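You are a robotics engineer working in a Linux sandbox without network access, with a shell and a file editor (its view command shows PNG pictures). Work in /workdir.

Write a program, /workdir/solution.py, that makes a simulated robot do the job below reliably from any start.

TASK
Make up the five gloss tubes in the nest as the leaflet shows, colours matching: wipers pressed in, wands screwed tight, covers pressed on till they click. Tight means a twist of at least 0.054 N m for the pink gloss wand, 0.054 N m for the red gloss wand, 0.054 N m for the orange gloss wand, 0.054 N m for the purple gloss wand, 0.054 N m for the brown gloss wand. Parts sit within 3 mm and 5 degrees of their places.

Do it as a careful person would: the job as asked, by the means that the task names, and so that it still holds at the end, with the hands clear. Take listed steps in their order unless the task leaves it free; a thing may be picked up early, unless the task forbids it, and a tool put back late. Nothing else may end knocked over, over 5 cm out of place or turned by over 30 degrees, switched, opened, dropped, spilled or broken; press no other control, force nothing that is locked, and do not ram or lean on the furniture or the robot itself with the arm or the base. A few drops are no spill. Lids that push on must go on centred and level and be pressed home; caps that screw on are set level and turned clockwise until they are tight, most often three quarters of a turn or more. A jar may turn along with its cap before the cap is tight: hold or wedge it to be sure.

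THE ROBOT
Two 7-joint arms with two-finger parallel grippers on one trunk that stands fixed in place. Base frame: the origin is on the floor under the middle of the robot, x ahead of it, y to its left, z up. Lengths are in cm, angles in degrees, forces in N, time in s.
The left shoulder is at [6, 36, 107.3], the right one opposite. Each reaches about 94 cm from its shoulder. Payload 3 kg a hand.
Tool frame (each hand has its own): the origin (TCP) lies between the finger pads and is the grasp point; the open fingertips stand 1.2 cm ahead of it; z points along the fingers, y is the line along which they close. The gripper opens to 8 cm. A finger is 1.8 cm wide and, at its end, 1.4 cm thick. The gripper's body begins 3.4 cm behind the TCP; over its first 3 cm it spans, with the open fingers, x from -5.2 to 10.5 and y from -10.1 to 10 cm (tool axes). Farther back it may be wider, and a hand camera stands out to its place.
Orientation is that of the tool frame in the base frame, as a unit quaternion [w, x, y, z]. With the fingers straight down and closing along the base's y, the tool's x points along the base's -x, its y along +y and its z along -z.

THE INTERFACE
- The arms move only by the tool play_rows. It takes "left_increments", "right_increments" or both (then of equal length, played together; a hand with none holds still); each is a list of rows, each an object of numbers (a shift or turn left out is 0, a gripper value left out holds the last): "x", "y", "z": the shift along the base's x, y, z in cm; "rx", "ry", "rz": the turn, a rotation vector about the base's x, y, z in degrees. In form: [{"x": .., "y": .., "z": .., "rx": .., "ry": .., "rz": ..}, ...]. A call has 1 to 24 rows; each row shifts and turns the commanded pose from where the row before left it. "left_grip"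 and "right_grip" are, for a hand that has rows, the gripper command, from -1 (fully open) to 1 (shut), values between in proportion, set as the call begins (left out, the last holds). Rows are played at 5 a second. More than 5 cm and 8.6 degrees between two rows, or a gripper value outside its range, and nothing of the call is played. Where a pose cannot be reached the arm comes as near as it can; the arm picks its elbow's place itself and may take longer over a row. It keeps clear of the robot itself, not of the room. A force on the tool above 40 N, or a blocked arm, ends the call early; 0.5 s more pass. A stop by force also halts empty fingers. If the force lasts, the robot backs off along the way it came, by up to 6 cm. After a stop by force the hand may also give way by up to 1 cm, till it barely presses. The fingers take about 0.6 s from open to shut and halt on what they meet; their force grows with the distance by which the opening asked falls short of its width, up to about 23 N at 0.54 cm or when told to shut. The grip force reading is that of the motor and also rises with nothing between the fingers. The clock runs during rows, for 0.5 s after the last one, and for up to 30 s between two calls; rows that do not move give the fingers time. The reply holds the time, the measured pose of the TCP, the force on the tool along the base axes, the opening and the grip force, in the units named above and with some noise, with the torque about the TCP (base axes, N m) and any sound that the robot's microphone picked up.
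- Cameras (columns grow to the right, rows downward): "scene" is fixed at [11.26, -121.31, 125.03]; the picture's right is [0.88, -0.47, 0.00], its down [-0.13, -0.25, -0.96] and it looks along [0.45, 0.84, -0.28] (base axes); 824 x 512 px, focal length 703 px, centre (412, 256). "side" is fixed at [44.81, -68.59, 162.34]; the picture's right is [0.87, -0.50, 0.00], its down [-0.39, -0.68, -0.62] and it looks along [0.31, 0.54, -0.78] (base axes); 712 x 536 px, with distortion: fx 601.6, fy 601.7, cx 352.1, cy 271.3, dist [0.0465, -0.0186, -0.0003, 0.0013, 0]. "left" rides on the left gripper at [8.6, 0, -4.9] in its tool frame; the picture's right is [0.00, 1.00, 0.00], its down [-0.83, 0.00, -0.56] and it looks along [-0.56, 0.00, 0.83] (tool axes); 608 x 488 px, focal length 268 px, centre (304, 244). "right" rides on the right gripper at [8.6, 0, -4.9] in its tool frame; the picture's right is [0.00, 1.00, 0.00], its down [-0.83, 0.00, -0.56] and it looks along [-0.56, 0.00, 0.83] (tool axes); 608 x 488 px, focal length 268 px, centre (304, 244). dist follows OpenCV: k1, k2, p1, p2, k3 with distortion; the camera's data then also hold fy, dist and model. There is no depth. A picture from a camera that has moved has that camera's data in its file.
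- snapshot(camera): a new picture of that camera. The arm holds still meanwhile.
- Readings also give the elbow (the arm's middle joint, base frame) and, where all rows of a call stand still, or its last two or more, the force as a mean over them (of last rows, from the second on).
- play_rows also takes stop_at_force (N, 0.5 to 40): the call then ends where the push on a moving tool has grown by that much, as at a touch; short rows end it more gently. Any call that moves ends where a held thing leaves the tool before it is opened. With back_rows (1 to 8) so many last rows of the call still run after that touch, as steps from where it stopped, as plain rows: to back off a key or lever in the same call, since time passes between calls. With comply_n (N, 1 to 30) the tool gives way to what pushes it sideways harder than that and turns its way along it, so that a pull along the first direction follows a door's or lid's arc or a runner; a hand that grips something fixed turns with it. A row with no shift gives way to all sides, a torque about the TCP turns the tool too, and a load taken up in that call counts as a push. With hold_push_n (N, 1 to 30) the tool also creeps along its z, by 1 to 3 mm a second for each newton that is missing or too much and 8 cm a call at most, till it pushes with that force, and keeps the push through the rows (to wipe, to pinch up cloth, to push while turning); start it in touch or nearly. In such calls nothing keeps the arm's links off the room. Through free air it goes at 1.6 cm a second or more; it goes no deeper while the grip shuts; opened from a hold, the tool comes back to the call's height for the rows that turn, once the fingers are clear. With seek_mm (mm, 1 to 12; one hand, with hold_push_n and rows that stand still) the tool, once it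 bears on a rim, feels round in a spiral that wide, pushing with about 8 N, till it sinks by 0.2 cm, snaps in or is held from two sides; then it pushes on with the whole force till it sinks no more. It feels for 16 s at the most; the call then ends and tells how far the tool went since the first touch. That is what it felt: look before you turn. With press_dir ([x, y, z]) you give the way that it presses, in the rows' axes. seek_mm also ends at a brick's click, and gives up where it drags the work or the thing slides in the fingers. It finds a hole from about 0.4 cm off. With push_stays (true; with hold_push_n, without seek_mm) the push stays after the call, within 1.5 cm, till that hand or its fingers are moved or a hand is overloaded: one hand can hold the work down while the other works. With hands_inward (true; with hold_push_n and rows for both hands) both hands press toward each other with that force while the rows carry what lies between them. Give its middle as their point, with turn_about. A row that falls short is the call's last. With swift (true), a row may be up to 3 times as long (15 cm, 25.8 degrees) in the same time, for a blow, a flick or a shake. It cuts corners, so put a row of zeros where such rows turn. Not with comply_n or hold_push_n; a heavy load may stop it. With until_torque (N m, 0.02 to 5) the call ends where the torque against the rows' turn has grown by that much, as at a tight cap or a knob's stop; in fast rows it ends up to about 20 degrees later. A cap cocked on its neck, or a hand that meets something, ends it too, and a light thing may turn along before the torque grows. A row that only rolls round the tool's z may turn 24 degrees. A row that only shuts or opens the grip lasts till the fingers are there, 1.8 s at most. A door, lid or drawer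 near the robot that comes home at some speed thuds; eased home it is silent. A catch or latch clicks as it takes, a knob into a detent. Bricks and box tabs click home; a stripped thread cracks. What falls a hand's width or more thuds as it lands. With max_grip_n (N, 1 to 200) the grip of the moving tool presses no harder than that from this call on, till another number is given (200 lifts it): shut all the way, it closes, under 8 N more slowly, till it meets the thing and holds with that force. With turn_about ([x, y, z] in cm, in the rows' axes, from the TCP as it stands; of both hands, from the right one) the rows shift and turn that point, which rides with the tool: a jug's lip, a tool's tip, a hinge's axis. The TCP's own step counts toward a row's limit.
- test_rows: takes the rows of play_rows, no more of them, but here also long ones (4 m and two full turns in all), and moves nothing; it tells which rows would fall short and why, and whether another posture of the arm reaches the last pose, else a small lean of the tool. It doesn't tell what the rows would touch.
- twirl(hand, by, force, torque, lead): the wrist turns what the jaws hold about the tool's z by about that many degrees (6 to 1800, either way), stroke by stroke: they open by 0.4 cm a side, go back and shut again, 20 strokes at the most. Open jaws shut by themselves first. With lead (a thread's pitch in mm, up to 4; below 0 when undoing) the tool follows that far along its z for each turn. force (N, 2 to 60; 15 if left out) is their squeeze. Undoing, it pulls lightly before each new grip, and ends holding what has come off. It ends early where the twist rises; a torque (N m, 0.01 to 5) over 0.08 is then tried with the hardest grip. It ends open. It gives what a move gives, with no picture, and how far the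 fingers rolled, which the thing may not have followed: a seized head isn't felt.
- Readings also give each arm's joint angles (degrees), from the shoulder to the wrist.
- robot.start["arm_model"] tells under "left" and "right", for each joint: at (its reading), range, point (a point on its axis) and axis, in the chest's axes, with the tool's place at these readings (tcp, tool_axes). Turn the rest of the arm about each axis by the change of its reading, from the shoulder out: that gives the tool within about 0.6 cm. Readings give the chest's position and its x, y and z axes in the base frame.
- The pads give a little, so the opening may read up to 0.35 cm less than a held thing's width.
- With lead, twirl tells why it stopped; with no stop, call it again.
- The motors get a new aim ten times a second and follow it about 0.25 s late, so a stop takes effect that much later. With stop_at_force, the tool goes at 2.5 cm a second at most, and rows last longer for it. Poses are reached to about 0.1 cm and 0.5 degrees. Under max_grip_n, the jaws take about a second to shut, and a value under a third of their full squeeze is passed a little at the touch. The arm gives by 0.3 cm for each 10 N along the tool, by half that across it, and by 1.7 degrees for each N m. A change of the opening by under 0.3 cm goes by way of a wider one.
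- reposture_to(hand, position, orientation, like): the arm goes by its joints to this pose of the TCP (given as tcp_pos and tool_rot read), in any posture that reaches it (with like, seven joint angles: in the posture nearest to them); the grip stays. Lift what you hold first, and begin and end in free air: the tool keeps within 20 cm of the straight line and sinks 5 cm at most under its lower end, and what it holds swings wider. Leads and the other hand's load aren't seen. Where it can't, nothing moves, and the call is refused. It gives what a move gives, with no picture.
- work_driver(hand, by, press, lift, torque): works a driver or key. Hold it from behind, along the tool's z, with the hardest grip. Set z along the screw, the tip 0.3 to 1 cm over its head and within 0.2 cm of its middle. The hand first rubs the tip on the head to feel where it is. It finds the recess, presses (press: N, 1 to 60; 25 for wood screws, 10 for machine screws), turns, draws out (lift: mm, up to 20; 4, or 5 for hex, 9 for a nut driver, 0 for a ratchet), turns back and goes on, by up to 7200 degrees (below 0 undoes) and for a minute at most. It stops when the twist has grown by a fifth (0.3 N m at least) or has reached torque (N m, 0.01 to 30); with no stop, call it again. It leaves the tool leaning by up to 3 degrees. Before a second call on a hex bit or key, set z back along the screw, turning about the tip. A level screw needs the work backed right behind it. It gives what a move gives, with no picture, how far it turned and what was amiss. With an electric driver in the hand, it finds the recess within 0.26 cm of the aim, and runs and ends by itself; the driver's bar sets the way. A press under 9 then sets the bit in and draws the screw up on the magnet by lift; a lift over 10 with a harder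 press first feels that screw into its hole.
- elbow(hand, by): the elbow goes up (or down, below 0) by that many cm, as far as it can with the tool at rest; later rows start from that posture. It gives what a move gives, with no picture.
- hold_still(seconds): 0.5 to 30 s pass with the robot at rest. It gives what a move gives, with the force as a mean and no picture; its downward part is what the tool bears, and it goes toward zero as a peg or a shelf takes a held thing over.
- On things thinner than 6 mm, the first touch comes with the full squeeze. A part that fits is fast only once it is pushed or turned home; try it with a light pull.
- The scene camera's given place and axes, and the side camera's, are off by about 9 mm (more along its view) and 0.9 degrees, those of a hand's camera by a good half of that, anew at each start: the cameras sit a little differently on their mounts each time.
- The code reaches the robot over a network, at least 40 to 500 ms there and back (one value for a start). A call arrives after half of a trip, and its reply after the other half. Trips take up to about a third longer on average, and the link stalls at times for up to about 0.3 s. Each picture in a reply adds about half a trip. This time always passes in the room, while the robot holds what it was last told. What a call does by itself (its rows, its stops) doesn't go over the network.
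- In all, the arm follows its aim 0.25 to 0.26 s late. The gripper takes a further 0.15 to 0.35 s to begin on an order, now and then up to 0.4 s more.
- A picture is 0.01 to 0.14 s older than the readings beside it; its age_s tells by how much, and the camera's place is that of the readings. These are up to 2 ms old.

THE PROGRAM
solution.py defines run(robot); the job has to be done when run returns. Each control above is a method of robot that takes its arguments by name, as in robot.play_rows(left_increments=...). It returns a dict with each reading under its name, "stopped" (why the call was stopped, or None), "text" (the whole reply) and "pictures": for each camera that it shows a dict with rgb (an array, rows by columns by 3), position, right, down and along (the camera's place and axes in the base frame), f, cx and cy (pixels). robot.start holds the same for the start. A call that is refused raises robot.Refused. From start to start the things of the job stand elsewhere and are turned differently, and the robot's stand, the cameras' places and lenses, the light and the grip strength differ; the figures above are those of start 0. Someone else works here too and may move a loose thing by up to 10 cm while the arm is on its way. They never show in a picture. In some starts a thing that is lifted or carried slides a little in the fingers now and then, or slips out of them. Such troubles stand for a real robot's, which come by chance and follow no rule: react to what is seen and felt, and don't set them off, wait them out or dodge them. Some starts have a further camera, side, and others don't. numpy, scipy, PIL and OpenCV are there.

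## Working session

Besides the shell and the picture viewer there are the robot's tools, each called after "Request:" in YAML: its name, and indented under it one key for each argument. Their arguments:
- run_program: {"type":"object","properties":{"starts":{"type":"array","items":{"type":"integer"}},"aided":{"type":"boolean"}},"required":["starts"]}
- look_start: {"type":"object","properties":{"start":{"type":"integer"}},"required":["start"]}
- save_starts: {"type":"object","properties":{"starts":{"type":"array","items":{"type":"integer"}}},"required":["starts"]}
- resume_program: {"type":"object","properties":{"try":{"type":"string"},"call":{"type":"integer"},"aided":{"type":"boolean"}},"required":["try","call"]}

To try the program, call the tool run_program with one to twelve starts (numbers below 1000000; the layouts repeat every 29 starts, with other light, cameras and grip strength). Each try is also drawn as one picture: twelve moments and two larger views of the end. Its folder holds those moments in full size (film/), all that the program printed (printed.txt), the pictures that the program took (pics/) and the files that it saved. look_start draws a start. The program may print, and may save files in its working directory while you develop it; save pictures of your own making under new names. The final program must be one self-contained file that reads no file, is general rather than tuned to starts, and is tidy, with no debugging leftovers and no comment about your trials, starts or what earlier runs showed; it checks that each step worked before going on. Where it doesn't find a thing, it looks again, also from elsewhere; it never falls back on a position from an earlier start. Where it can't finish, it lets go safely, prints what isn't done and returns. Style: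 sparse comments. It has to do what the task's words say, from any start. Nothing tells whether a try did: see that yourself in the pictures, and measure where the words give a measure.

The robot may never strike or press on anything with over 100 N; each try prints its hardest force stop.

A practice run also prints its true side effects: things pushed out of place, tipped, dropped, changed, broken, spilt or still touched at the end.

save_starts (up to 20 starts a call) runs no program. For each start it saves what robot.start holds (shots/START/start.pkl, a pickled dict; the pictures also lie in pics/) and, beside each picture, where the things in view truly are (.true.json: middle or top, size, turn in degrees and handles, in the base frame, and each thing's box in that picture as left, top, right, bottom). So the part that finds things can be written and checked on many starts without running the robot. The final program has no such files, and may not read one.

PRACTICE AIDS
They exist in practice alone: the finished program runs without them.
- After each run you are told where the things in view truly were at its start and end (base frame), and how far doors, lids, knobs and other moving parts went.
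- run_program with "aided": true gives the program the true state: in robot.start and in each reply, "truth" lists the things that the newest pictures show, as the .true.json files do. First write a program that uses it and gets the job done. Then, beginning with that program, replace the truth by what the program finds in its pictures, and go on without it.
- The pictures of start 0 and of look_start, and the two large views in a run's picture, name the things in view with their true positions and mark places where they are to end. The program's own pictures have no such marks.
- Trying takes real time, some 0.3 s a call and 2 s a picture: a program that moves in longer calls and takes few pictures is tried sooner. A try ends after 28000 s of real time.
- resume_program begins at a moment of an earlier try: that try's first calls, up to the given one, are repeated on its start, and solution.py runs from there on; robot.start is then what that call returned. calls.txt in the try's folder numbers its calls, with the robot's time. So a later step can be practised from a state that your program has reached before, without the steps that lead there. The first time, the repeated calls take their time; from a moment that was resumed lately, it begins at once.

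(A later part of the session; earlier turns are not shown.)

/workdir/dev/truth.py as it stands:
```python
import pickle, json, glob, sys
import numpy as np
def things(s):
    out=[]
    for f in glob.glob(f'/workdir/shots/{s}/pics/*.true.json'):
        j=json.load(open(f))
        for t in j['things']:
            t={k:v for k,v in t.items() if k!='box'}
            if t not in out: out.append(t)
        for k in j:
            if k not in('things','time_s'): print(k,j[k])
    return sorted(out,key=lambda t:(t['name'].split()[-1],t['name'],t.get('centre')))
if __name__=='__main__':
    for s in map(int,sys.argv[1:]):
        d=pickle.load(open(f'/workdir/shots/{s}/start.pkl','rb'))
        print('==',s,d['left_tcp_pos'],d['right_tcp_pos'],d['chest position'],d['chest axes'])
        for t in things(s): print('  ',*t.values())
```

```bash
cd /workdir && cat src/70_job.py
```

```text
# ---------------------------------------------------------------- the job

NUDGES = [(0, 0)] * 3 + [(0.1, 0), (-0.1, 0), (0, 0.1), (0, -0.1), (0.22, 0), (-0.22, 0), (0.36, 0), (-0.36, 0)]
TIGHT_NM = 0.054
TRIES, FAILURES = 12, 5  # the most for one part; a slip is no failure
EASY, STAGE = 3, 50  # the cost of a grasp in the open, and of one more grasp
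CLEAR = 0.15  # a place to put a part down is planned this far above the board
GIVE = 0.07  # how far the hand backs off after a touch


class Job(Cell):
    most_room = math.inf  # around the hand; less is left for a part that cannot be had otherwise

    def spares(self, kind, slot):
        colour = "white" if kind is WIPER else list(COLOURS)[slot]
        return [part for part in self.others() if part.kind is kind and part.colour == colour and part.slot is None]

    def plan(self, part, target, slot=None, source=None, pinch=None):
        """The best single grasp that takes the part, or the part as if it were at the source, to the target."""
        kind, lying = part.kind, replace(part, pose=source or part.pose)
        opening = min(round(breadth(kind, pinch) + JAW_GAP, 1), WIDEST)
        here, there = self.obstacles(part), self.obstacles(part, *self.column(slot))

        def crowded(tool, obstacles):
            return crowding(tool, opening, obstacles, self.most_room)

        def leaving(tool):
            return way_out(lying, tool, crowded, here, Box(self.board, *WAND_RACK))

        def arriving(tool):
            fingers_on_neck = kind is WIPER and slot is not None and abs(tool.lean) > 22
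            return math.inf if fingers_on_neck else crowded(tool, there)

        taken = replace(part, pose=pinched(kind, lying.pose, pinch))
        plan = best_plan(self.arms, taken, pinched(kind, target, pinch), opening,
                         lambda tool: leaving(tool)[0], arriving, self.ceiling)
        return plan and replace(plan, pinch=pinch, way=leaving(plan.tools[0])[1])

    def free_places(self, part, yaw, lean):
        """Poses with this yaw and lean in which the part has room on the board."""
        raised = [box for box in self.obstacles(part) if box.corners()[:, 2].max() > self.board.pos[2] + 0.1]
        turned = part.centred((0, 0, 0), yaw, lean).pose
        turned = turned.raised(CLEAR - turned.out(part.kind.corners)[:, 2].min())
        axis = turned.out(np.linspace(0, part.kind.length, 5)[:, None] * UP)
        for xs, ys in itertools.product(((-11, -9, -7), (10, 12)), ((-4, 0, 4), (-14, -11, -8), (8, 11, 14))):
            spots = self.board.out([(x, y, 0) for x in xs for y in ys])
            room = np.min([box.distance(spots[:, None] + axis) for box in raised], (0, 2))
            if room.max() > 2.2:
                yield turned.shifted(spots[room.argmax()])

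    def remoteness(self, part, pose, slot, limit=math.inf):
        """The cost of going on from a pose: by fitting the part, else by standing it up, else by just taking it."""
        standing = self.free_places(part, pose.yaw, upright_enough(part.kind, pose.lean))
        stages = [[self.place(slot, part.kind.seat)], standing, [pose]]
        for stage, targets in enumerate(stages):
            for target in targets if STAGE * stage < limit and (stage, part.kind) != (1, WAND) else ():
                plan = self.plan(part, target, None if stage else slot, pose)
                if plan:
                    return plan.cost + STAGE * stage
        return STAGE * len(stages)

    def plan_stopover(self, part, slot, pinch):
        """A way to put the part down where it is a stage nearer to being fitted."""
        kind, lean = part.kind, part.pose.lean
        if not self.plan(part, part.pose, pinch=pinch):
            return None
        if pinch:
            leans = {lean: lean}  # as it is let go, and as it settles
        elif abs(lean) > 150:
            leans = {abs(lean) - 65: 90}
        elif kind is WIPER:
            leans = {upright_enough(kind, lean): 0, lean: lean}
        else:
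            leans = {rest: rest for rest in [0] * (kind is not WAND) + [90] * (abs(lean) > 25 or kind is WAND)}
        best, least = None, self.remoteness(part, part.pose, slot) // STAGE * STAGE
        for let_go, settled in leans.items():
            for heading in range(0, 360, 45) if let_go else (0,):
                for stop in self.free_places(part, self.board.yaw + heading, let_go):
                    cost = self.remoteness(part, Pose(stop.pos - CLEAR * UP, stop.yaw, settled), slot, least)
                    first = cost < least and self.plan(part, stop, pinch=pinch)
                    if first and first.cost + cost < least:
                        best, least = first, first.cost + cost
        return best

    def easiest(self, kind, slot):
        """The cost, the part and the plan, if there is one, of filling the slot with one grasp."""
        plans = [(self.plan(part, self.place(slot, kind.seat), slot), part) for part in self.spares(kind, slot)]
        return min(((plan.cost if plan else math.inf, part, plan) for plan, part in plans),
                   key=lambda choice: choice[0], default=(0, None, None))

    def choose(self, kind, slot, makeshift):
        """A part for the slot, a plan that the arm can follow, and whether that ends in the slot."""
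        for _ in range(12):
            _, part, direct = self.easiest(kind, slot)
            if not part:
                raise Setback("it was not found")
            shaft = self.place(slot, 0).out(np.arange(10)[:, None] * UP)
            if any(box.distance(shaft).min() < 1 for other in self.others(part, *self.column(slot)) for box in other.boxes()):
                raise Setback("another part lies in the way")
            stopovers = (self.plan_stopover(part, slot, pinch) for pinch in [None] + pinches(part, self.board) * makeshift)
            plan = direct or next(filter(None, stopovers), None)
            if not plan:
                break
            self.make_room(plan.arm)
            beyond = [tool for tool in plan.tools if not self.route(plan.arm, tool)]
            if not beyond:
                return part, plan, bool(direct)
            plan.arm.barred += beyond
        raise Setback("no hand can get at it")

    def measure(self, part, views):
        """Corrects the part's pose from close pictures; tells whether it is now known well enough to be fitted."""
        blockers = self.blockers(part)
        fit = fit_part(part, views, blockers, freedom_of(part), (min(0.35, part.kind.length / 5), 0.15, 0.08, 0.08))
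        score = likeness(fit, views, blockers)
        if score < SEEN or np.linalg.norm(fit.middle - part.middle) > 0.8:
            part.pose = None
            raise Setback("it is no longer where it was")
        part.pose = fit.pose
        return score > 0.6 or part.kind is WIPER or abs(wrap(fit.pose.lean, 90)) < 8

    def pick(self, part, plan):
        arm, kind = plan.arm, part.kind
        sure = self.measure(part, self.look_over(arm, plan.tools[0].shifted(plan.way), part.middle, plan.opening,
                                                 all_round=plan.way.any() or not part.pose.plumb))
        source, part.pose = facing_like(kind, pinched(kind, part.pose, plan.pinch), plan.source.yaw), None
        tool = source.carrier(plan.held)
        entry = tool.shifted(plan.way)
        arm.move(entry.at_height(arm.pose.pos[2]))
        stages = [(entry.raised(0.6), 0.5)] + [(entry.raised(0.1), 0.2)] * bool(plan.way.any()) + [(tool, 0.2)]
        if any(arm.feel(goal, 5, step) for goal, step in stages) and np.linalg.norm(arm.pose.pos - tool.pos) > 0.3:
            arm.barred.append(tool)
            arm.move(arm.pose.raised(0.1), entry.at_height(arm.pose.pos[2] + 0.1), step=0.4)
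            raise Setback("the fingers met something")
        if kind is WIPER:
            arm.settle(tool.at_height(max(tool.pos[2], arm.aim[2])), plan.held.pos)
        arm.grasp(10 if plan.pinch else 200)
        if not (0.3 if plan.pinch else kind.width - 0.5) < arm.opening < breadth(kind, plan.pinch) + 0.15:
            arm.barred.append(tool)
            arm.jaws(plan.opening + 0.3)
            arm.move(entry.raised(0.1), step=0.4)
            raise Setback("the fingers did not close on it")
        part.pose, arm.pinch = source, plan.pinch
        arm.load, arm.held = part, Pose(arm.pose.into(source.pos) * (1, 0, 1), 0, source.lean - arm.pose.lean)
        arm.move(tool.raised(0.2), entry.raised(0.2), entry.raised(1.2), step=0.4)
        arm.move(self.flying(arm, entry), step=1.5)
        if not sure:
            part.pose = next(self.free_places(part, source.yaw, source.lean), source)
            raise Setback("it has to be put down to be seen clearly")

    def let_go(self, arm):
        part, arm.load = arm.load, None
        part.pose = arm.pose.carrying(arm.held)
        arm.jaws(max(part.kind.width, arm.opening) + JAW_GAP)
        self.rise(arm)

    def carry(self, arm, target):
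        """Takes the load over the target, and looks whether it has slid in the fingers."""
        part, tool = arm.load, target.carrier(arm.held)
        if part.kind is WIPER or arm.pinch:
            self.hover(arm, tool)
        else:
            arm.held = pose_in_hand(part, arm.held, self.look_over(arm, tool, target.pos))

    def put_down(self, arm, target):
        self.carry(arm, target)
        part, tool = arm.load, target.carrier(arm.held)
        if arm.feel(tool.raised(1.8), 4, 0.4):
            raise Setback("the place to put it down is taken")
        if not arm.feel(tool.raised(-0.5), 2.5, 0.1) and arm.pose.pos[2] > tool.pos[2] + 0.3:
            arm.barred.append(tool)
            raise Setback(f"the {arm.name} arm fell short")
        self.let_go(arm)
        part.pose = target.raised(-CLEAR)

    @staticmethod
    def lower(arm, tool, kind):
        """Lowers the load through the mouth of its slot; tells whether it went in."""
        depth = kind.mouth - kind.seat
        over = tool.raised(depth + 0.25)
        if arm.feel(over.raised(0.55), kind.push, 0.5) or arm.feel(over, kind.push, 0.2):
            return False
        arm.settle(over, arm.held.pos)
        stages = [(depth - 0.4, 0.06)] + [(0.4, 0.3)] * (depth > 1) + [(-0.3, 0.1)]
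        touched, last = any(arm.feel(tool.raised(height), kind.push, step) for height, step in stages), depth
        while touched and 0.2 < arm.pose.pos[2] - tool.pos[2] < last - 0.1:
            last = arm.pose.pos[2] - tool.pos[2]
            touched = arm.feel(arm.pose.at_height(tool.pos[2] - 0.3), kind.push + 2, 0.15)
        return arm.pose.pos[2] - tool.pos[2] < min(0.4 * depth, 0.8)

    def insert(self, part, slot, plan):
        arm, kind, seat = plan.arm, part.kind, plan.target
        self.carry(arm, seat)
        for nudge in NUDGES:
            tool = Pose(seat.out((*nudge, 0)), seat.yaw).carrier(arm.held)
            if self.lower(arm, tool, kind):
                self.let_go(arm)
                part.pose, part.slot = self.place(slot, kind.seat), slot
                return
            arm.move(arm.pose.at_height(max(arm.pose.pos[2], tool.pos[2] + kind.mouth - kind.seat) + 0.7), step=0.5)
        raise Setback("it would not go in")

    def bring(self, kind, slot, makeshift):
        """Sets a part of this kind into the slot, by way of stopovers if one grasp cannot."""
        for _ in range(5):
            part, plan, direct = self.choose(kind, slot, makeshift)
            self.pick(part, plan)
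            for arm in self.arms:
                arm.heard = ""
            if direct:
                self.insert(part, slot, plan)
                return
            self.put_down(plan.arm, plan.target)
            if plan.pinch or plan.target.lean % 90:
                part.pose = None
                self.search()
        raise Setback("it could not be stood up")

    def stand_over(self, part, height, opening):
        """Brings an upright hand over a part in the nest; gives the arm and its pose at that height in the slot."""
        obstacles, spot = self.obstacles(*self.column(part.slot)), self.place(part.slot, height).pos
        tools = [(arm, Pose(spot, arm.pose.yaw + turn)) for arm in self.arms for turn in range(0, 360, 30)]

        def cost(arm, tool):
            return arm.strain(tool) + crowding(tool, opening, obstacles) + len(arm.between(arm.pose, tool)) / 10

        for arm, tool in sorted(tools, key=lambda pair: cost(*pair))[:6]:
            if self.fly(arm, self.flying(arm, tool), opening):
                return arm, tool
        raise Setback("no hand gets over it")

    def press(self, part, force):
        """Presses on the part's top with shut fingers; gives how far it stands proud."""
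        arm, tool = self.stand_over(part, part.kind.home + part.kind.length + 1.2, 0.0)
        arm.jaws(0)
        arm.feel(tool.raised(-1.0), force, 0.12)
        proud = arm.pose.pos[2] - tool.pos[2] - GIVE
        self.rise(arm)
        return proud

    @staticmethod
    def is_tight(arm, grip):
        """Turns the cap on a little, and feels whether it resists."""
        slack = arm.twist()
        arm.jaws(0, grip)
        for _ in range(7):
            arm.play([np.array([0, 0, 0, 0, 0, -1.1])] * 2 + STILL)
            tight = arm.twist() - slack > 1.6 * TIGHT_NM
            if tight:
                break
        arm.jaws(WAND.width + JAW_GAP)
        return tight

    def screw(self, part):
        arm, tool = self.stand_over(part, WAND.seat + WAND.length - 0.5, WAND.width + JAW_GAP)
        if arm.feel(tool.raised(1.0), 5, 0.4) or arm.feel(tool, 5, 0.3):
            raise Setback("the fingers met something")
        for grip in (16, 19, 22, 25):
            arm.twirl(900)
            tight = self.is_tight(arm, grip)
            if tight:
                break
            arm.move(tool.raised(-0.2))
        self.rise(arm)
        return tight

    def snapped(self):
        return any(word in arm.heard for arm in self.arms for word in ("snap", "click"))

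    def fasten(self, part):
        """Screws or presses the part home, and checks its height."""
        kind = part.kind
        if kind is WAND and not self.screw(part):
            raise Setback("it does not get tight")
        for force in (8, 18, 28):
            proud = self.press(part, force)
            if abs(proud) < 0.25 and (kind in (TUBE, WAND) or self.snapped()):
                part.pose, part.fast = self.place(part.slot, kind.home), True
                return
            if abs(proud) > 0.6:
                break
        raise Setback("it does not go home")

    def put_back(self, arm):
        """Frees the hand: its load goes where it came from, or else to a free place."""
        part, now = arm.load, arm.pose.carrying(arm.held)
        for target in [part.pose, *self.free_places(part, now.yaw, now.lean)]:
            if arm.load:
                with suppress(Setback):
                    self.put_down(arm, target)
        if arm.load:
            raise Setback(f"the {part} could not be put back")
        part.pose = None

    def clear_hands(self):
        for arm in self.arms:
            with suppress(Setback):
                self.rise(arm)
            if arm.load:
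                self.put_back(arm)
        for arm in self.arms:
            self.park(arm)

    def fit_all(self, kind):
        level, failures, self.most_room = KINDS.index(kind), [0] * len(POCKETS), math.inf
        awkward_first = sorted(reversed(range(len(POCKETS))), key=lambda slot: -max(self.easiest(kind, slot)[0], EASY))
        for slot in awkward_first * TRIES:
            if sum(part.fast for part in self.column(slot)) == level and failures[slot] < FAILURES:
                self.most_room = math.inf if failures[slot] < 2 else 0.15
                try:
                    if len(self.column(slot)) == level:
                        self.bring(kind, slot, makeshift=failures[slot] > 0)
                    self.fasten(self.column(slot)[-1])
                except Setback as setback:
                    print(f"{list(COLOURS)[slot]} {kind.name}: {setback}")
                    failures[slot] += not isinstance(setback, Slip)
                    self.clear_hands()
                    self.search()

    def inspect(self):
        views = self.survey()
        for part in self.others():
            if part.fast and part.kind in (TUBE, COVER):
                part.fast = self.shown(part, views)

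    def work(self):
        self.identify(self.find_board())
        if not all(part.pose for part in self.parts):
            self.search()
        for kind in KINDS:
            self.fit_all(kind)
        self.inspect()

    def finish(self):
        for arm in self.arms if self.board else ():
            with suppress(Setback):
                if arm.load:
                    arm.feel(arm.pose.at_height(self.board.pos[2]), 3, 0.3)
                    self.let_go(arm)
                self.park(arm)
        undone = [f"{colour} {kind.name}" for slot, colour in enumerate(COLOURS) for kind in KINDS
                  if not any(part.fast and part.kind is kind for part in self.column(slot))]
        print(f"Not done: {', '.join(undone)}." if undone else "All five tubes are made up.")


def run(robot):
    job = Job(robot)
    try:
        job.work()
    except Exception as error:  # whatever it was, the hands still have to let go
        print(f"Stopped: {error!r}")
    job.finish()
```

```bash
cd /workdir && cat src/50_plan.py src/15_parts.py src/30_board.py
```

```text
# ---------------------------------------------------------------- choosing grasps

@dataclass
class Plan:
    cost: float
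    arm: Arm
    held: Pose  # the part in the tool's frame
    source: Pose  # the part's poses, written with the tool's yaw
    target: Pose
    opening: float
    pinch: tuple = None  # with one, the poses are those that the jaws take the part to have
    way: np.ndarray = None  # the level shift from the grasp to where the hand can rise

    @property
    def tools(self):
        return self.source.carrier(self.held), self.target.carrier(self.held)


def facings(kind, pose):
    """The same pose, written with each yaw at which the fingers can close on the part."""
    if not pose.plumb:
        return [pose, Pose(pose.pos, pose.yaw + 180, -pose.lean)]
    return [Pose(pose.pos, pose.yaw + turn, pose.lean) for turn in range(0, 360, kind.facets)]


def facing_like(kind, pose, yaw):
    return min(facings(kind, pose), key=lambda facing: abs(wrap(facing.yaw - yaw)))


def pinches(part, board):
    """Makeshift ways to take a lying part: the jaws' turn against it, and where along it they close."""
    kind, square = part.kind, wrap(board.yaw - part.pose.yaw, 90)
    turns = [0, 20, -20, 40, -40, 60, -60, square, square - math.copysign(90, square)] + [90] * (kind is not WAND)
    spots = {TUBE: (kind.grip, 3.1, 1.2), WAND: (kind.grip, 4.2, 2.7, 1.2)}.get(kind)
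    return [(turn, spot) for turn in sorted(turns, key=abs) if 70 < abs(part.pose.lean) < 110
            for spot in (spots if spots and abs(turn) < 50 else (kind.length / 2,))]


def pinched(kind, pose, pinch):
    """The pose of a part that the jaws would hold in the usual way where they pinch this one."""
    turn, spot = pinch or (0, kind.grip)
    return Pose(Pose(pose.out(spot * UP), pose.yaw + turn, pose.lean).out(-kind.grip * UP), pose.yaw + turn, pose.lean)


def breadth(kind, pinch):
    """The room that the part takes between the jaws."""
    turn = math.radians(abs(pinch[0]) if pinch else 0)
    sin, cos = math.sin(turn), math.cos(turn)
    return min((kind.width + 1.8 * sin) / cos, kind.width * cos + kind.length * sin)


def upright_enough(kind, lean):
    """The lean at which a part is let go to stand; a wiper rights itself the rest of the way."""
    return max(abs(lean) - 65, 0) if kind is WIPER and abs(lean) < 100 else 0


def holds(kind, lean):
    """Ways to hold a part that leans so, with their costs: mid-pad, near a corner, or by the fingertips."""
    grip = kind.length - kind.grip if abs(lean) > 150 and kind is not WAND else kind.grip
    spots = [(0, 0, kind.pad)] + [(0.8, across, max(kind.pad + 0.1, 0.65)) for across in (0.4, -0.4)]
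    if kind is not WIPER and lean % 180 == 0:
        spots += [(3 + abs(across), across, 1.25) for across in (0, 0.4, -0.4)]
    for tool_lean in (0, 10, -10, 20, -20, 28, -28, 36, -36, 45, -45, 54):
        slant = wrap(lean - tool_lean)
        for cost, across, ahead in spots:
            yield cost, Pose(Pose((across, 0, -ahead), 0, slant).out(-grip * UP), 0, slant)


def way_out(part, tool, crowded, obstacles, shelter):
    """The cost and the level shift, square to the jaws, that take hand and part out from under the shelter."""
    corners = part.pose.out(part.kind.corners)
    on_top = part.middle[2] > shelter.pose.pos[2] + shelter.half[2]
    for heading in (0, 180):
        for distance in np.arange(0, 8, 0.7):
            shift = Pose((0, 0, 0), tool.yaw + heading).out((distance, 0, 0))
            cost = crowded(tool.shifted(shift), obstacles) + 2 * distance
            if cost == math.inf:
                break
            part_free = on_top or shelter.distance(corners + shift).min() > 0.2
            if part_free and crowded(tool.shifted(shift), [shelter]) < math.inf:
                return cost, shift
        if not distance:
            break
    return math.inf, None


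def best_plan(arms, part, target, opening, at_source, at_target, ceiling):
    """The cheapest way to take the part to the target in one grasp, or None; at_... give a tool's crowding."""
    kind = part.kind

    def options(arm, poses, held):
        found = []
        for pose in poses:
            tool = pose.carrier(held)
            if abs(tool.lean) < (47 if kind is WIPER else 62) and not arm.is_barred(tool):
                strain = arm.strain(tool, ceiling + kind.length + 1 - tool.pos[2])
                found.append((abs(tool.lean) / 12 + (tool.lean / 45) ** 4 + strain, pose))
        return sorted((option for option in found if option[0] < math.inf), key=lambda option: option[0])

    def cheapest(found, held, crowded):
        least, choice = math.inf, None
        for cost, pose in found:
            if cost < least:
                cost += crowded(pose.carrier(held))
                if cost < least:
                    least, choice = cost, pose
        return least, choice

    candidates = []
    sources, targets = facings(kind, part.pose), facings(kind, target)
    for arm, lean in itertools.product(arms, {source.lean for source in sources}):
        for cost, held in holds(kind, lean):
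            picks = options(arm, [source for source in sources if source.lean == lean], held)
            places = picks and options(arm, targets, held)
            if places:
                candidates.append((cost + picks[0][0] + places[0][0], cost, arm, held, picks, places))
    best = Plan(math.inf, None, None, None, None, opening)
    for bound, cost, arm, held, picks, places in sorted(candidates, key=lambda candidate: candidate[0]):
        if bound < best.cost and crowding(ORIGIN, opening, replace(part, pose=held).boxes()) < math.inf:
            pick_cost, source = cheapest(picks, held, at_source)
            place_cost, place = cheapest(places, held, at_target) if source else (math.inf, None)
            if cost + pick_cost + place_cost < best.cost:
                best = Plan(cost + pick_cost + place_cost, arm, held, source, place, opening)
    return best if best.arm else None


# ---------------------------------------------------------------- the parts
# A part's frame has its origin at the end that goes down, and z along its axis.

def prism(ring, low, high):
    return np.array([(x, y, z) for z in (low, high) for x, y in ring])


def cylinder(radius, low, high):
    return prism([(radius * math.cos(a), radius * math.sin(a)) for a in np.arange(24) * math.pi / 12], low, high)


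def square_bar(half, bevel, length):
    inner, signs = half - bevel, list(itertools.product((-1, 1), repeat=2))
    sides = [(sx * x, sy * y) for sx, sy in signs for x, y in ((half, inner), (inner, half))]
    return np.r_[prism(sides, bevel, length - bevel), prism(np.multiply(signs, inner), 0, length)]


@dataclass(eq=False)
class Kind:
    name: str
    solids: list  # convex; the first is its bulk
    rims: tuple  # radii of the circles on its top
    leans: tuple  # those at which it comes to rest
    facets: int  # the step between the yaws at which it is gripped
    width: float
    length: float
    grip: float  # height of the point that is gripped
    pad: float  # how far ahead of the TCP that point lies
    mouth: float  # its origin's height over the pocket's floor as it enters
    seat: float  # when it is let go
    home: float  # and when it is fast
    push: float  # the force, in N, with which it is set in
    pale: tuple = ()  # further solids, which do not have its colour

    @property
    def middle(self):
        return self.solids[0].mean(0)

    @property
    def corners(self):
        return np.concatenate([*self.solids, *self.pale])

    @property
    def slide(self):
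        """How far it can slide down and still be held."""
        return self.length - self.grip + 1.1 - self.pad


TUBE = Kind("tube", [square_bar(0.99, 0.09, 6.2), cylinder(0.68, 6.2, 7.4)], rims=(0.6,), leans=(0,),
            facets=90, width=2.0, length=7.4, grip=4.9, pad=0.0, mouth=2.5, seat=0.0, home=0.0, push=7)
WIPER = Kind("wiper", [cylinder(0.47, 0, 1.0), cylinder(0.65, 1.0, 1.15)], rims=(0.66, 0.43), leans=(0, 81, 180),
             facets=45, width=1.3, length=1.15, grip=1.08, pad=0.8, mouth=7.4, seat=6.75, home=6.4, push=3.2)
WAND = Kind("wand", [cylinder(0.9, 5.5, 7.6), cylinder(0.26, 2.3, 5.5)], rims=(0.885,), leans=(0, 25, 47, 70, 90, 115, 180),
            facets=15, width=1.8, length=7.6, grip=6.75, pad=0.3, mouth=7.55, seat=1.3, home=0.7, push=3,
            pale=(cylinder(0.26, 0, 2.3),))
COVER = Kind("cover", [cylinder(1.08, 0, 3.4)], rims=(1.07,), leans=(0, 90, 95),
             facets=15, width=2.15, length=3.4, grip=2.1, pad=0.2, mouth=8.3, seat=6.3, home=6.2, push=4)
KINDS = (TUBE, WIPER, WAND, COVER)

# In the order of the nest's labels: hue, its spread, and least saturation in linear light.
COLOURS = {"pink": (-20, 12, 0.36), "red": (0, 7, 0.45), "orange": (16, 9, 0.6),
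           "purple": (-98, 25, 0.36), "brown": (14, 11, 0.26)}
GOLD = (33, 11, 0.55)


@dataclass(eq=False)
class Part:
    kind: Kind
    colour: str
    pose: Pose = None  # None while its place is not known
    slot: int = None  # the pocket that it has been set into
    fast: bool = False

    def __str__(self):
        return f"{self.colour} {self.kind.name}"

    @property
    def middle(self):
        return self.pose.out(self.kind.middle)

    def centred(self, middle, yaw, lean):
        return replace(self, pose=Pose(Pose(middle, yaw, lean).out(-self.kind.middle), yaw, lean))

    def boxes(self, grow=0.0):
        return [Box(self.pose, solid.min(0) - grow, solid.max(0) + grow) for solid in (*self.kind.solids, *self.kind.pale)]


# ---------------------------------------------------------------- finding the board

def guess_board(views):
    """Matches the dark board's outline on the light bench in a top-down mosaic."""
    cell = 0.5
    xs, ys = np.arange(5, 125, cell), np.arange(-85, 85, cell)
    ground = np.stack(np.broadcast_arrays(xs[:, None], ys[None, :], BOARD_HEIGHT_GUESS), -1)
    mosaic, count = np.zeros(ground.shape[:2], np.float32), np.zeros(ground.shape[:2], np.float32)
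    for view in views:
        grey = (view.light.mean(2) ** (1 / 2.2) * 255).astype(np.uint8)
        bright = cv2.threshold(grey, 0, 2, cv2.THRESH_OTSU)[1].astype(np.float32) - 1
        seen = view.shows(ground)
        mosaic += view.sample(view.project(ground), bright) * seen
        count += seen
    mosaic /= np.maximum(count, 1)
    ticks = np.arange(-42, 42.1, cell)
    patch = np.stack(np.broadcast_arrays(ticks[:, None], ticks[None, :], 0.0), -1)
    best_score, best = 0.45, None
    for yaw in range(-44, 45, 2):
        outside = (np.abs(Pose((0, 0, 0), yaw).into(patch)[..., :2]) - BOARD[1][:2]).max(-1)
        stencil = (np.sign(outside) * (np.abs(outside) < 3.2)).astype(np.float32)
        _, score, _, (j, i) = cv2.minMaxLoc(cv2.matchTemplate(mosaic, stencil / np.abs(stencil).sum(), cv2.TM_CCORR))
        if score > best_score:
            best_score, best = score, Pose((xs[i] + 42, ys[j] + 42, BOARD_HEIGHT_GUESS), yaw)
    return best


def board_edges():
    """Rows of: point, outward direction, sign of the step in brightness, whether it is a raised rim."""
    rows = []
    shapes = [(BOARD, 1.5, 1, True), (NEST, 0.8, -1, True)]
    shapes += [(label, 0.6, -1, False) for label in BOARD_LABELS]
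    shapes += [(label, 0.6, 1, False) for label in NEST_LABELS]
    for (low, high), spacing, sign, rim in shapes:
        for axis, end in itertools.product((0, 1), (-1, 1)):
            if (low, high) in NEST_LABELS and (axis, end) == (0, -1):
                continue
            for along in np.arange(low[1 - axis] + 0.4, high[1 - axis] - 0.39, spacing):
                point, outward = np.array(high, float), np.zeros(3)
                point[axis], point[1 - axis], outward[axis] = (high if end > 0 else low)[axis], along, end
                rows.append(np.r_[point - (0.04 + 0.05 * rim) * UP, outward, sign, rim])
    return np.array(rows)


def measure_board_edges(view, board, edges, reach_cm):
    """The edge points that show, their pixels and normals, and how many should show."""
    points, outward = board.out(edges[:, :3]), edges[:, 3:6] @ board.axes.T
    away = (unit(points - view.eye) * outward).sum(1)
    distance = np.linalg.norm(points - view.eye, axis=1)
    usable = view.shows(points, [Box(board, *NEST), Box(board, *WAND_RACK)], 8) & (distance < 50)
    usable &= (edges[:, 7] == 0) | (away > 0.0)
    if reach_cm > 0.3:
        usable &= edges[:, 7] == 1
    if usable.sum() < 5:
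        return np.zeros((0, 3)), np.zeros((0, 2)), np.zeros((0, 2)), 0
    edges, points, outward = edges[usable], points[usable], outward[usable]
    pixels = view.project(points)
    along = unit(view.project(points + 0.01 * np.cross(UP, outward)) - pixels)
    across = view.project(points + 0.01 * outward) - pixels
    normals = unit(across - along * (across * along).sum(1, keepdims=True))
    reach = np.maximum(reach_cm * view.focal / distance[usable], 1.5)
    offsets, colours = view.profiles(pixels, normals, math.ceil(reach.max()))
    grey = colours[..., 1]
    found, strength, index = peaks(offsets, slope(grey) * edges[:, 6:7], np.abs(offsets) <= reach[:, None])
    clear = strength > 0.12 * grey[np.arange(len(grey)), index]
    return edges[clear, :3], (pixels + found[:, None] * normals)[clear], normals[clear], len(clear)


def calibrate(views, board):
    """Fits the board's pose and the cameras' mounts to the board's edges; gives the pose and the share that shows."""
    arms = list(dict.fromkeys(view.arm for view in views))
    edges = board_edges()

    def apply(values):
        for k, arm in enumerate(arms):
            arm.mount = values[4 + 6 * k:10 + 6 * k].copy()
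        for view in views:
            view.set_mount(view.arm.mount)
        return Pose(values[:3], values[3])

    def misfit(values, measured):
        pose = apply(values)
        errors = [((view.project(pose.out(points)) - pixels) * normals).sum(1)
                  for view, (points, pixels, normals, _) in zip(views, measured)]
        return np.concatenate(errors + [0.5 * values[4:]])

    for reach in (3, 2, 1.2, 0.6, 0.25, 0.12, 0.08):
        measured = [measure_board_edges(view, board, edges, reach) for view in views]
        start = np.concatenate([board.pos, [board.yaw]] + [arm.mount for arm in arms])
        board = apply(least_squares(misfit, start, args=(measured,), loss="cauchy", f_scale=2.5 * reach, max_nfev=12).x)
    return board, sum(len(points) for points, *_ in measured) / (1 + sum(expected for *_, expected in measured))
```

View /workdir/runs/039_start313/film.png

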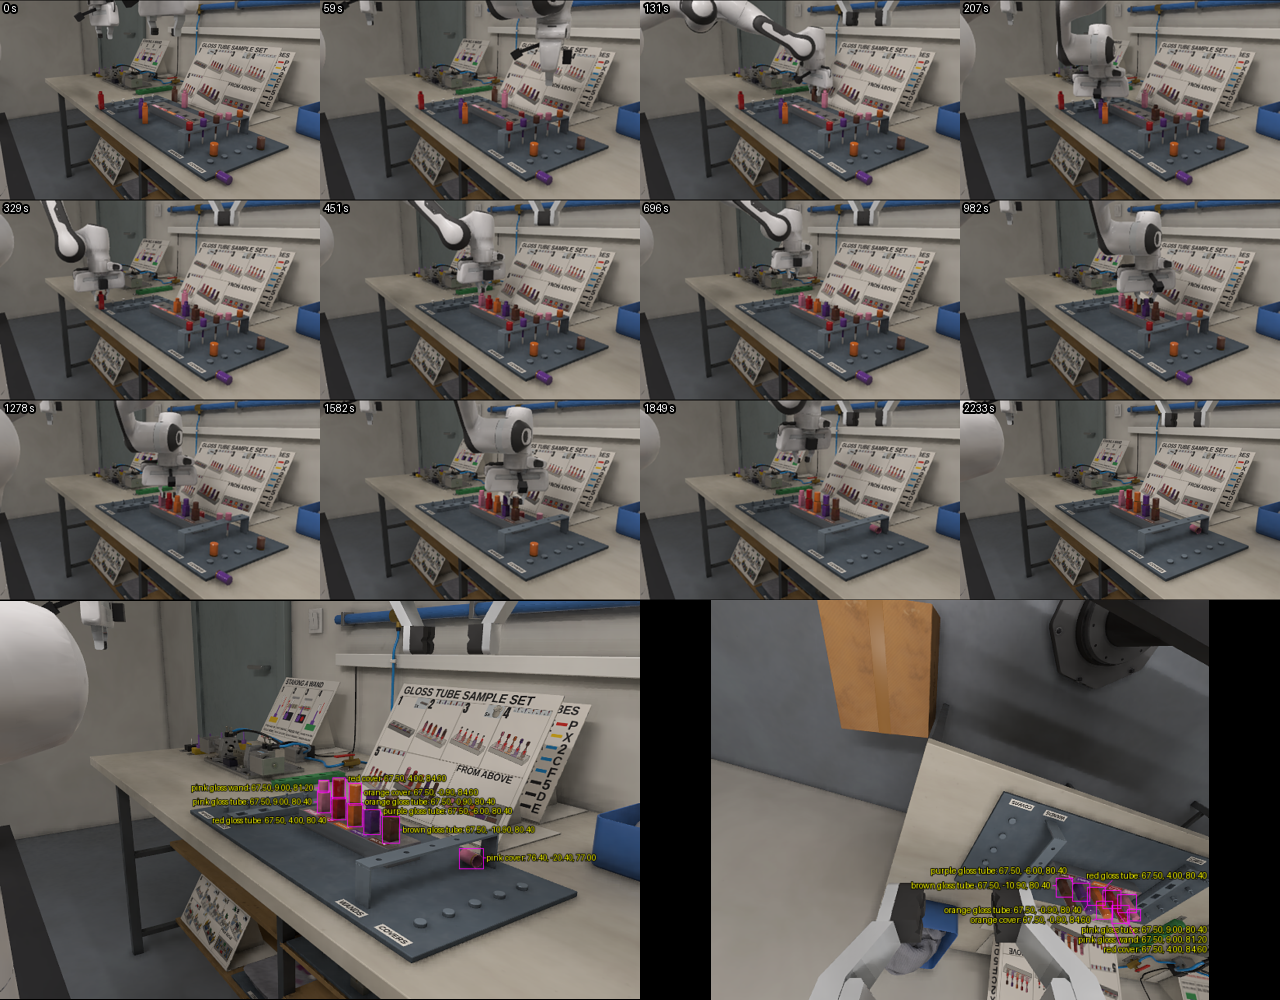

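```bash
cd /workdir/runs/039_start313 && cat printed.txt | head -30; ls; ls pics | wc -l; ls pics | head -5; grep -n "" calls.txt | head -5; wc -l calls.txt; cat ../../dev/off.py; cat ../../dev/mont.py
```

```text
pink cover: the fingers did not close on it
pink cover: no hand can get at it
pink cover: no hand can get at it
pink cover: no hand can get at it
pink cover: no hand can get at it
Not done: pink cover.
calls.txt
film
film.png
pics
printed.txt
solution.py
382
000_left.json
000_left.png
000_right.json
000_right.png
000_scene.json
1:1 0.2 s snapshot
2:2 0.6 s snapshot
3:3 3.1 s play_rows
4:4 3.4 s snapshot
5:5 5.7 s play_rows
1173 calls.txt
import glob, sys, pickle, time, json
sys.path.insert(0,'/workdir/dev')
from mont import mont
for f in sorted(glob.glob('/workdir/src/*.py')): exec(compile(open(f).read(),f,'exec'))
np.set_printoptions(precision=2,suppress=True,linewidth=160)

from truth import things
def load(path):
    L=pickle.load(open(path+'/log.pkl','rb'))
    readings=dict(L[0]['readings'])
    arms={n:Arm(None,n,readings) for n in('left','right')}
    views=[]
    for p in L:
        readings.update(p['readings']); v=View(p,arms[p['cam']]); v.rgb=p['rgb']; v.tag=p.get('tag',''); views.append(v)
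    return L,arms,views
def true_things(L):
    out={}
    for p in L:
        for t in p['readings'].get('truth') or []:
            out[(t['name'],tuple(t['centre']) if t['name']=='wiper' else 0)]=t
    return list(out.values())
def true_board(T):
    r=[t for t in T if t['name']=='red gloss wand'][0]['centre']
    return np.array([r[0]+10,r[1]+21.5,75.9])
SURVEYS=[0,1,6,9,10,13,15,18,20,21,25,26]
KIND={k.name:k for k in KINDS}
def true_pose(t):
    k=KIND[t['name'].split()[-1]]
    p=Pose(t['centre'],t['yaw'],t['tilt']); return k,Pose(p.out((0,0,-k.length/2)),p.yaw,p.lean)
def prepared(s):
    L,arms,views=load(f'/workdir/runs/011_start{s}')
    b,m=calibrate(views,guess_board(views[:2]),[3,2,1.2,.6,.25,.12,.08])
    return L,arms,views,b
class _R: pass
def job_for(L,arms,b):
    r=_R(); r.start=L[0]['readings']; j=Job(r); j.arms=list(arms.values()); j.board=b; return j
def crop(v,part,R=40,z=3,bl=(),c=None):
    u,w=np.clip(v.project(part.middle if c is None else c),R,v.size-R).astype(int)
    im=cv2.resize(v.rgb[w-R:w+R,u-R:u+R],None,fx=z,fy=z,interpolation=cv2.INTER_CUBIC)
    if part:
        for q in outline(v,part.kind,part.pose,bl)[1]: cv2.circle(im,tuple(np.round((q-(u-R,w-R)+.5)*z-.5).astype(int).tolist()),0,(0,255,0),1)
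    return im
class Log:
    def __init__(s,run):
        s.L=pickle.load(open(f'/workdir/runs/{run}/log.pkl','rb'))
    def view(s,i):
        p=dict(s.L[i]); p['rgb']=cv2.imdecode(p['rgb'],1); a=Arm(None,p['cam'],dict(p['readings']))
        last=[q for q in s.L if q['cam']==p['cam']][-1]; a.mount,a.white=last['mount'],last['white']
        v=View(p,a); v.rgb=p['rgb']; v.tag=p['tag']; return v
    def job(s,i):
        p=s.L[i]; r=_R(); r.start=p['readings']; j=Job(r); j.board=Pose(*s.L[-1]['board'])
        for q,(n,pose,slot) in zip(j.parts,p['parts']): q.pose=pose and Pose(*pose); q.slot=slot
        return j
    def truth(s,i,name):
        T=[t for t in s.L[i]['readings'].get('truth') or [] if t['name'].replace(' gloss','')==name]
        return T[0] if T else None
    def find(s,tag): return [i for i,p in enumerate(s.L) if __import__('re').search(tag,p['tag'])]
def named(j,n): return [p for p in j.parts if str(p)==n][0]
def show_fit(v,part,bl,R=70,z=3):
    im=crop(v,part,R,z,bl); u,w=np.clip(v.project(part.middle),R,v.size-R).astype(int)
    for m,c in((measure_outline,(255,255,0)),(measure_rims,(0,255,255))):
        for q in m(v,part,bl,.08)[1]: cv2.circle(im,tuple(np.round((q-(u-R,w-R)+.5)*z-.5).astype(int).tolist()),1,c,-1)
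    return im
def saved_job(s):
    rd,b,ps=pickle.load(open(f'/workdir/dev/job{s}.pkl','rb')); r=_R(); r.start=rd; j=Job(r); j.board=Pose(*b)
    for p,q in zip(j.parts,ps): p.pose=Pose(*q)
    return j
import pickle, numpy as np, cv2, sys
def mont(ims,cols=2,s=1.6,out='/workdir/view/a.png',labels=None):
    ims=[cv2.resize(np.ascontiguousarray(i),None,fx=s,fy=s,interpolation=cv2.INTER_CUBIC) for i in ims]
    if labels:
        for i,l in zip(ims,labels): cv2.putText(i,str(l),(4,16),0,0.55,(255,255,0),1,cv2.LINE_AA)
    H=max(i.shape[0] for i in ims); W=max(i.shape[1] for i in ims)
    ims=[np.pad(i,((0,H-i.shape[0]),(0,W-i.shape[1]),(0,0))) for i in ims]
    cols=min(cols,len(ims))
    while len(ims)%cols: ims.append(np.zeros_like(ims[0]))
    im=np.vstack([np.hstack(ims[i:i+cols]) for i in range(0,len(ims),cols)])
    cv2.imwrite(out,im[...,::-1])
if __name__=='__main__':
    L=pickle.load(open(sys.argv[1]+'/log.pkl','rb'))
    idx=[int(i) for i in sys.argv[4:]] or range(len(L))
    mont([L[i]['rgb'] for i in idx],int(sys.argv[2]),float(sys.argv[3]),labels=[f"{i} {L[i].get('tag','')}" for i in idx])
```

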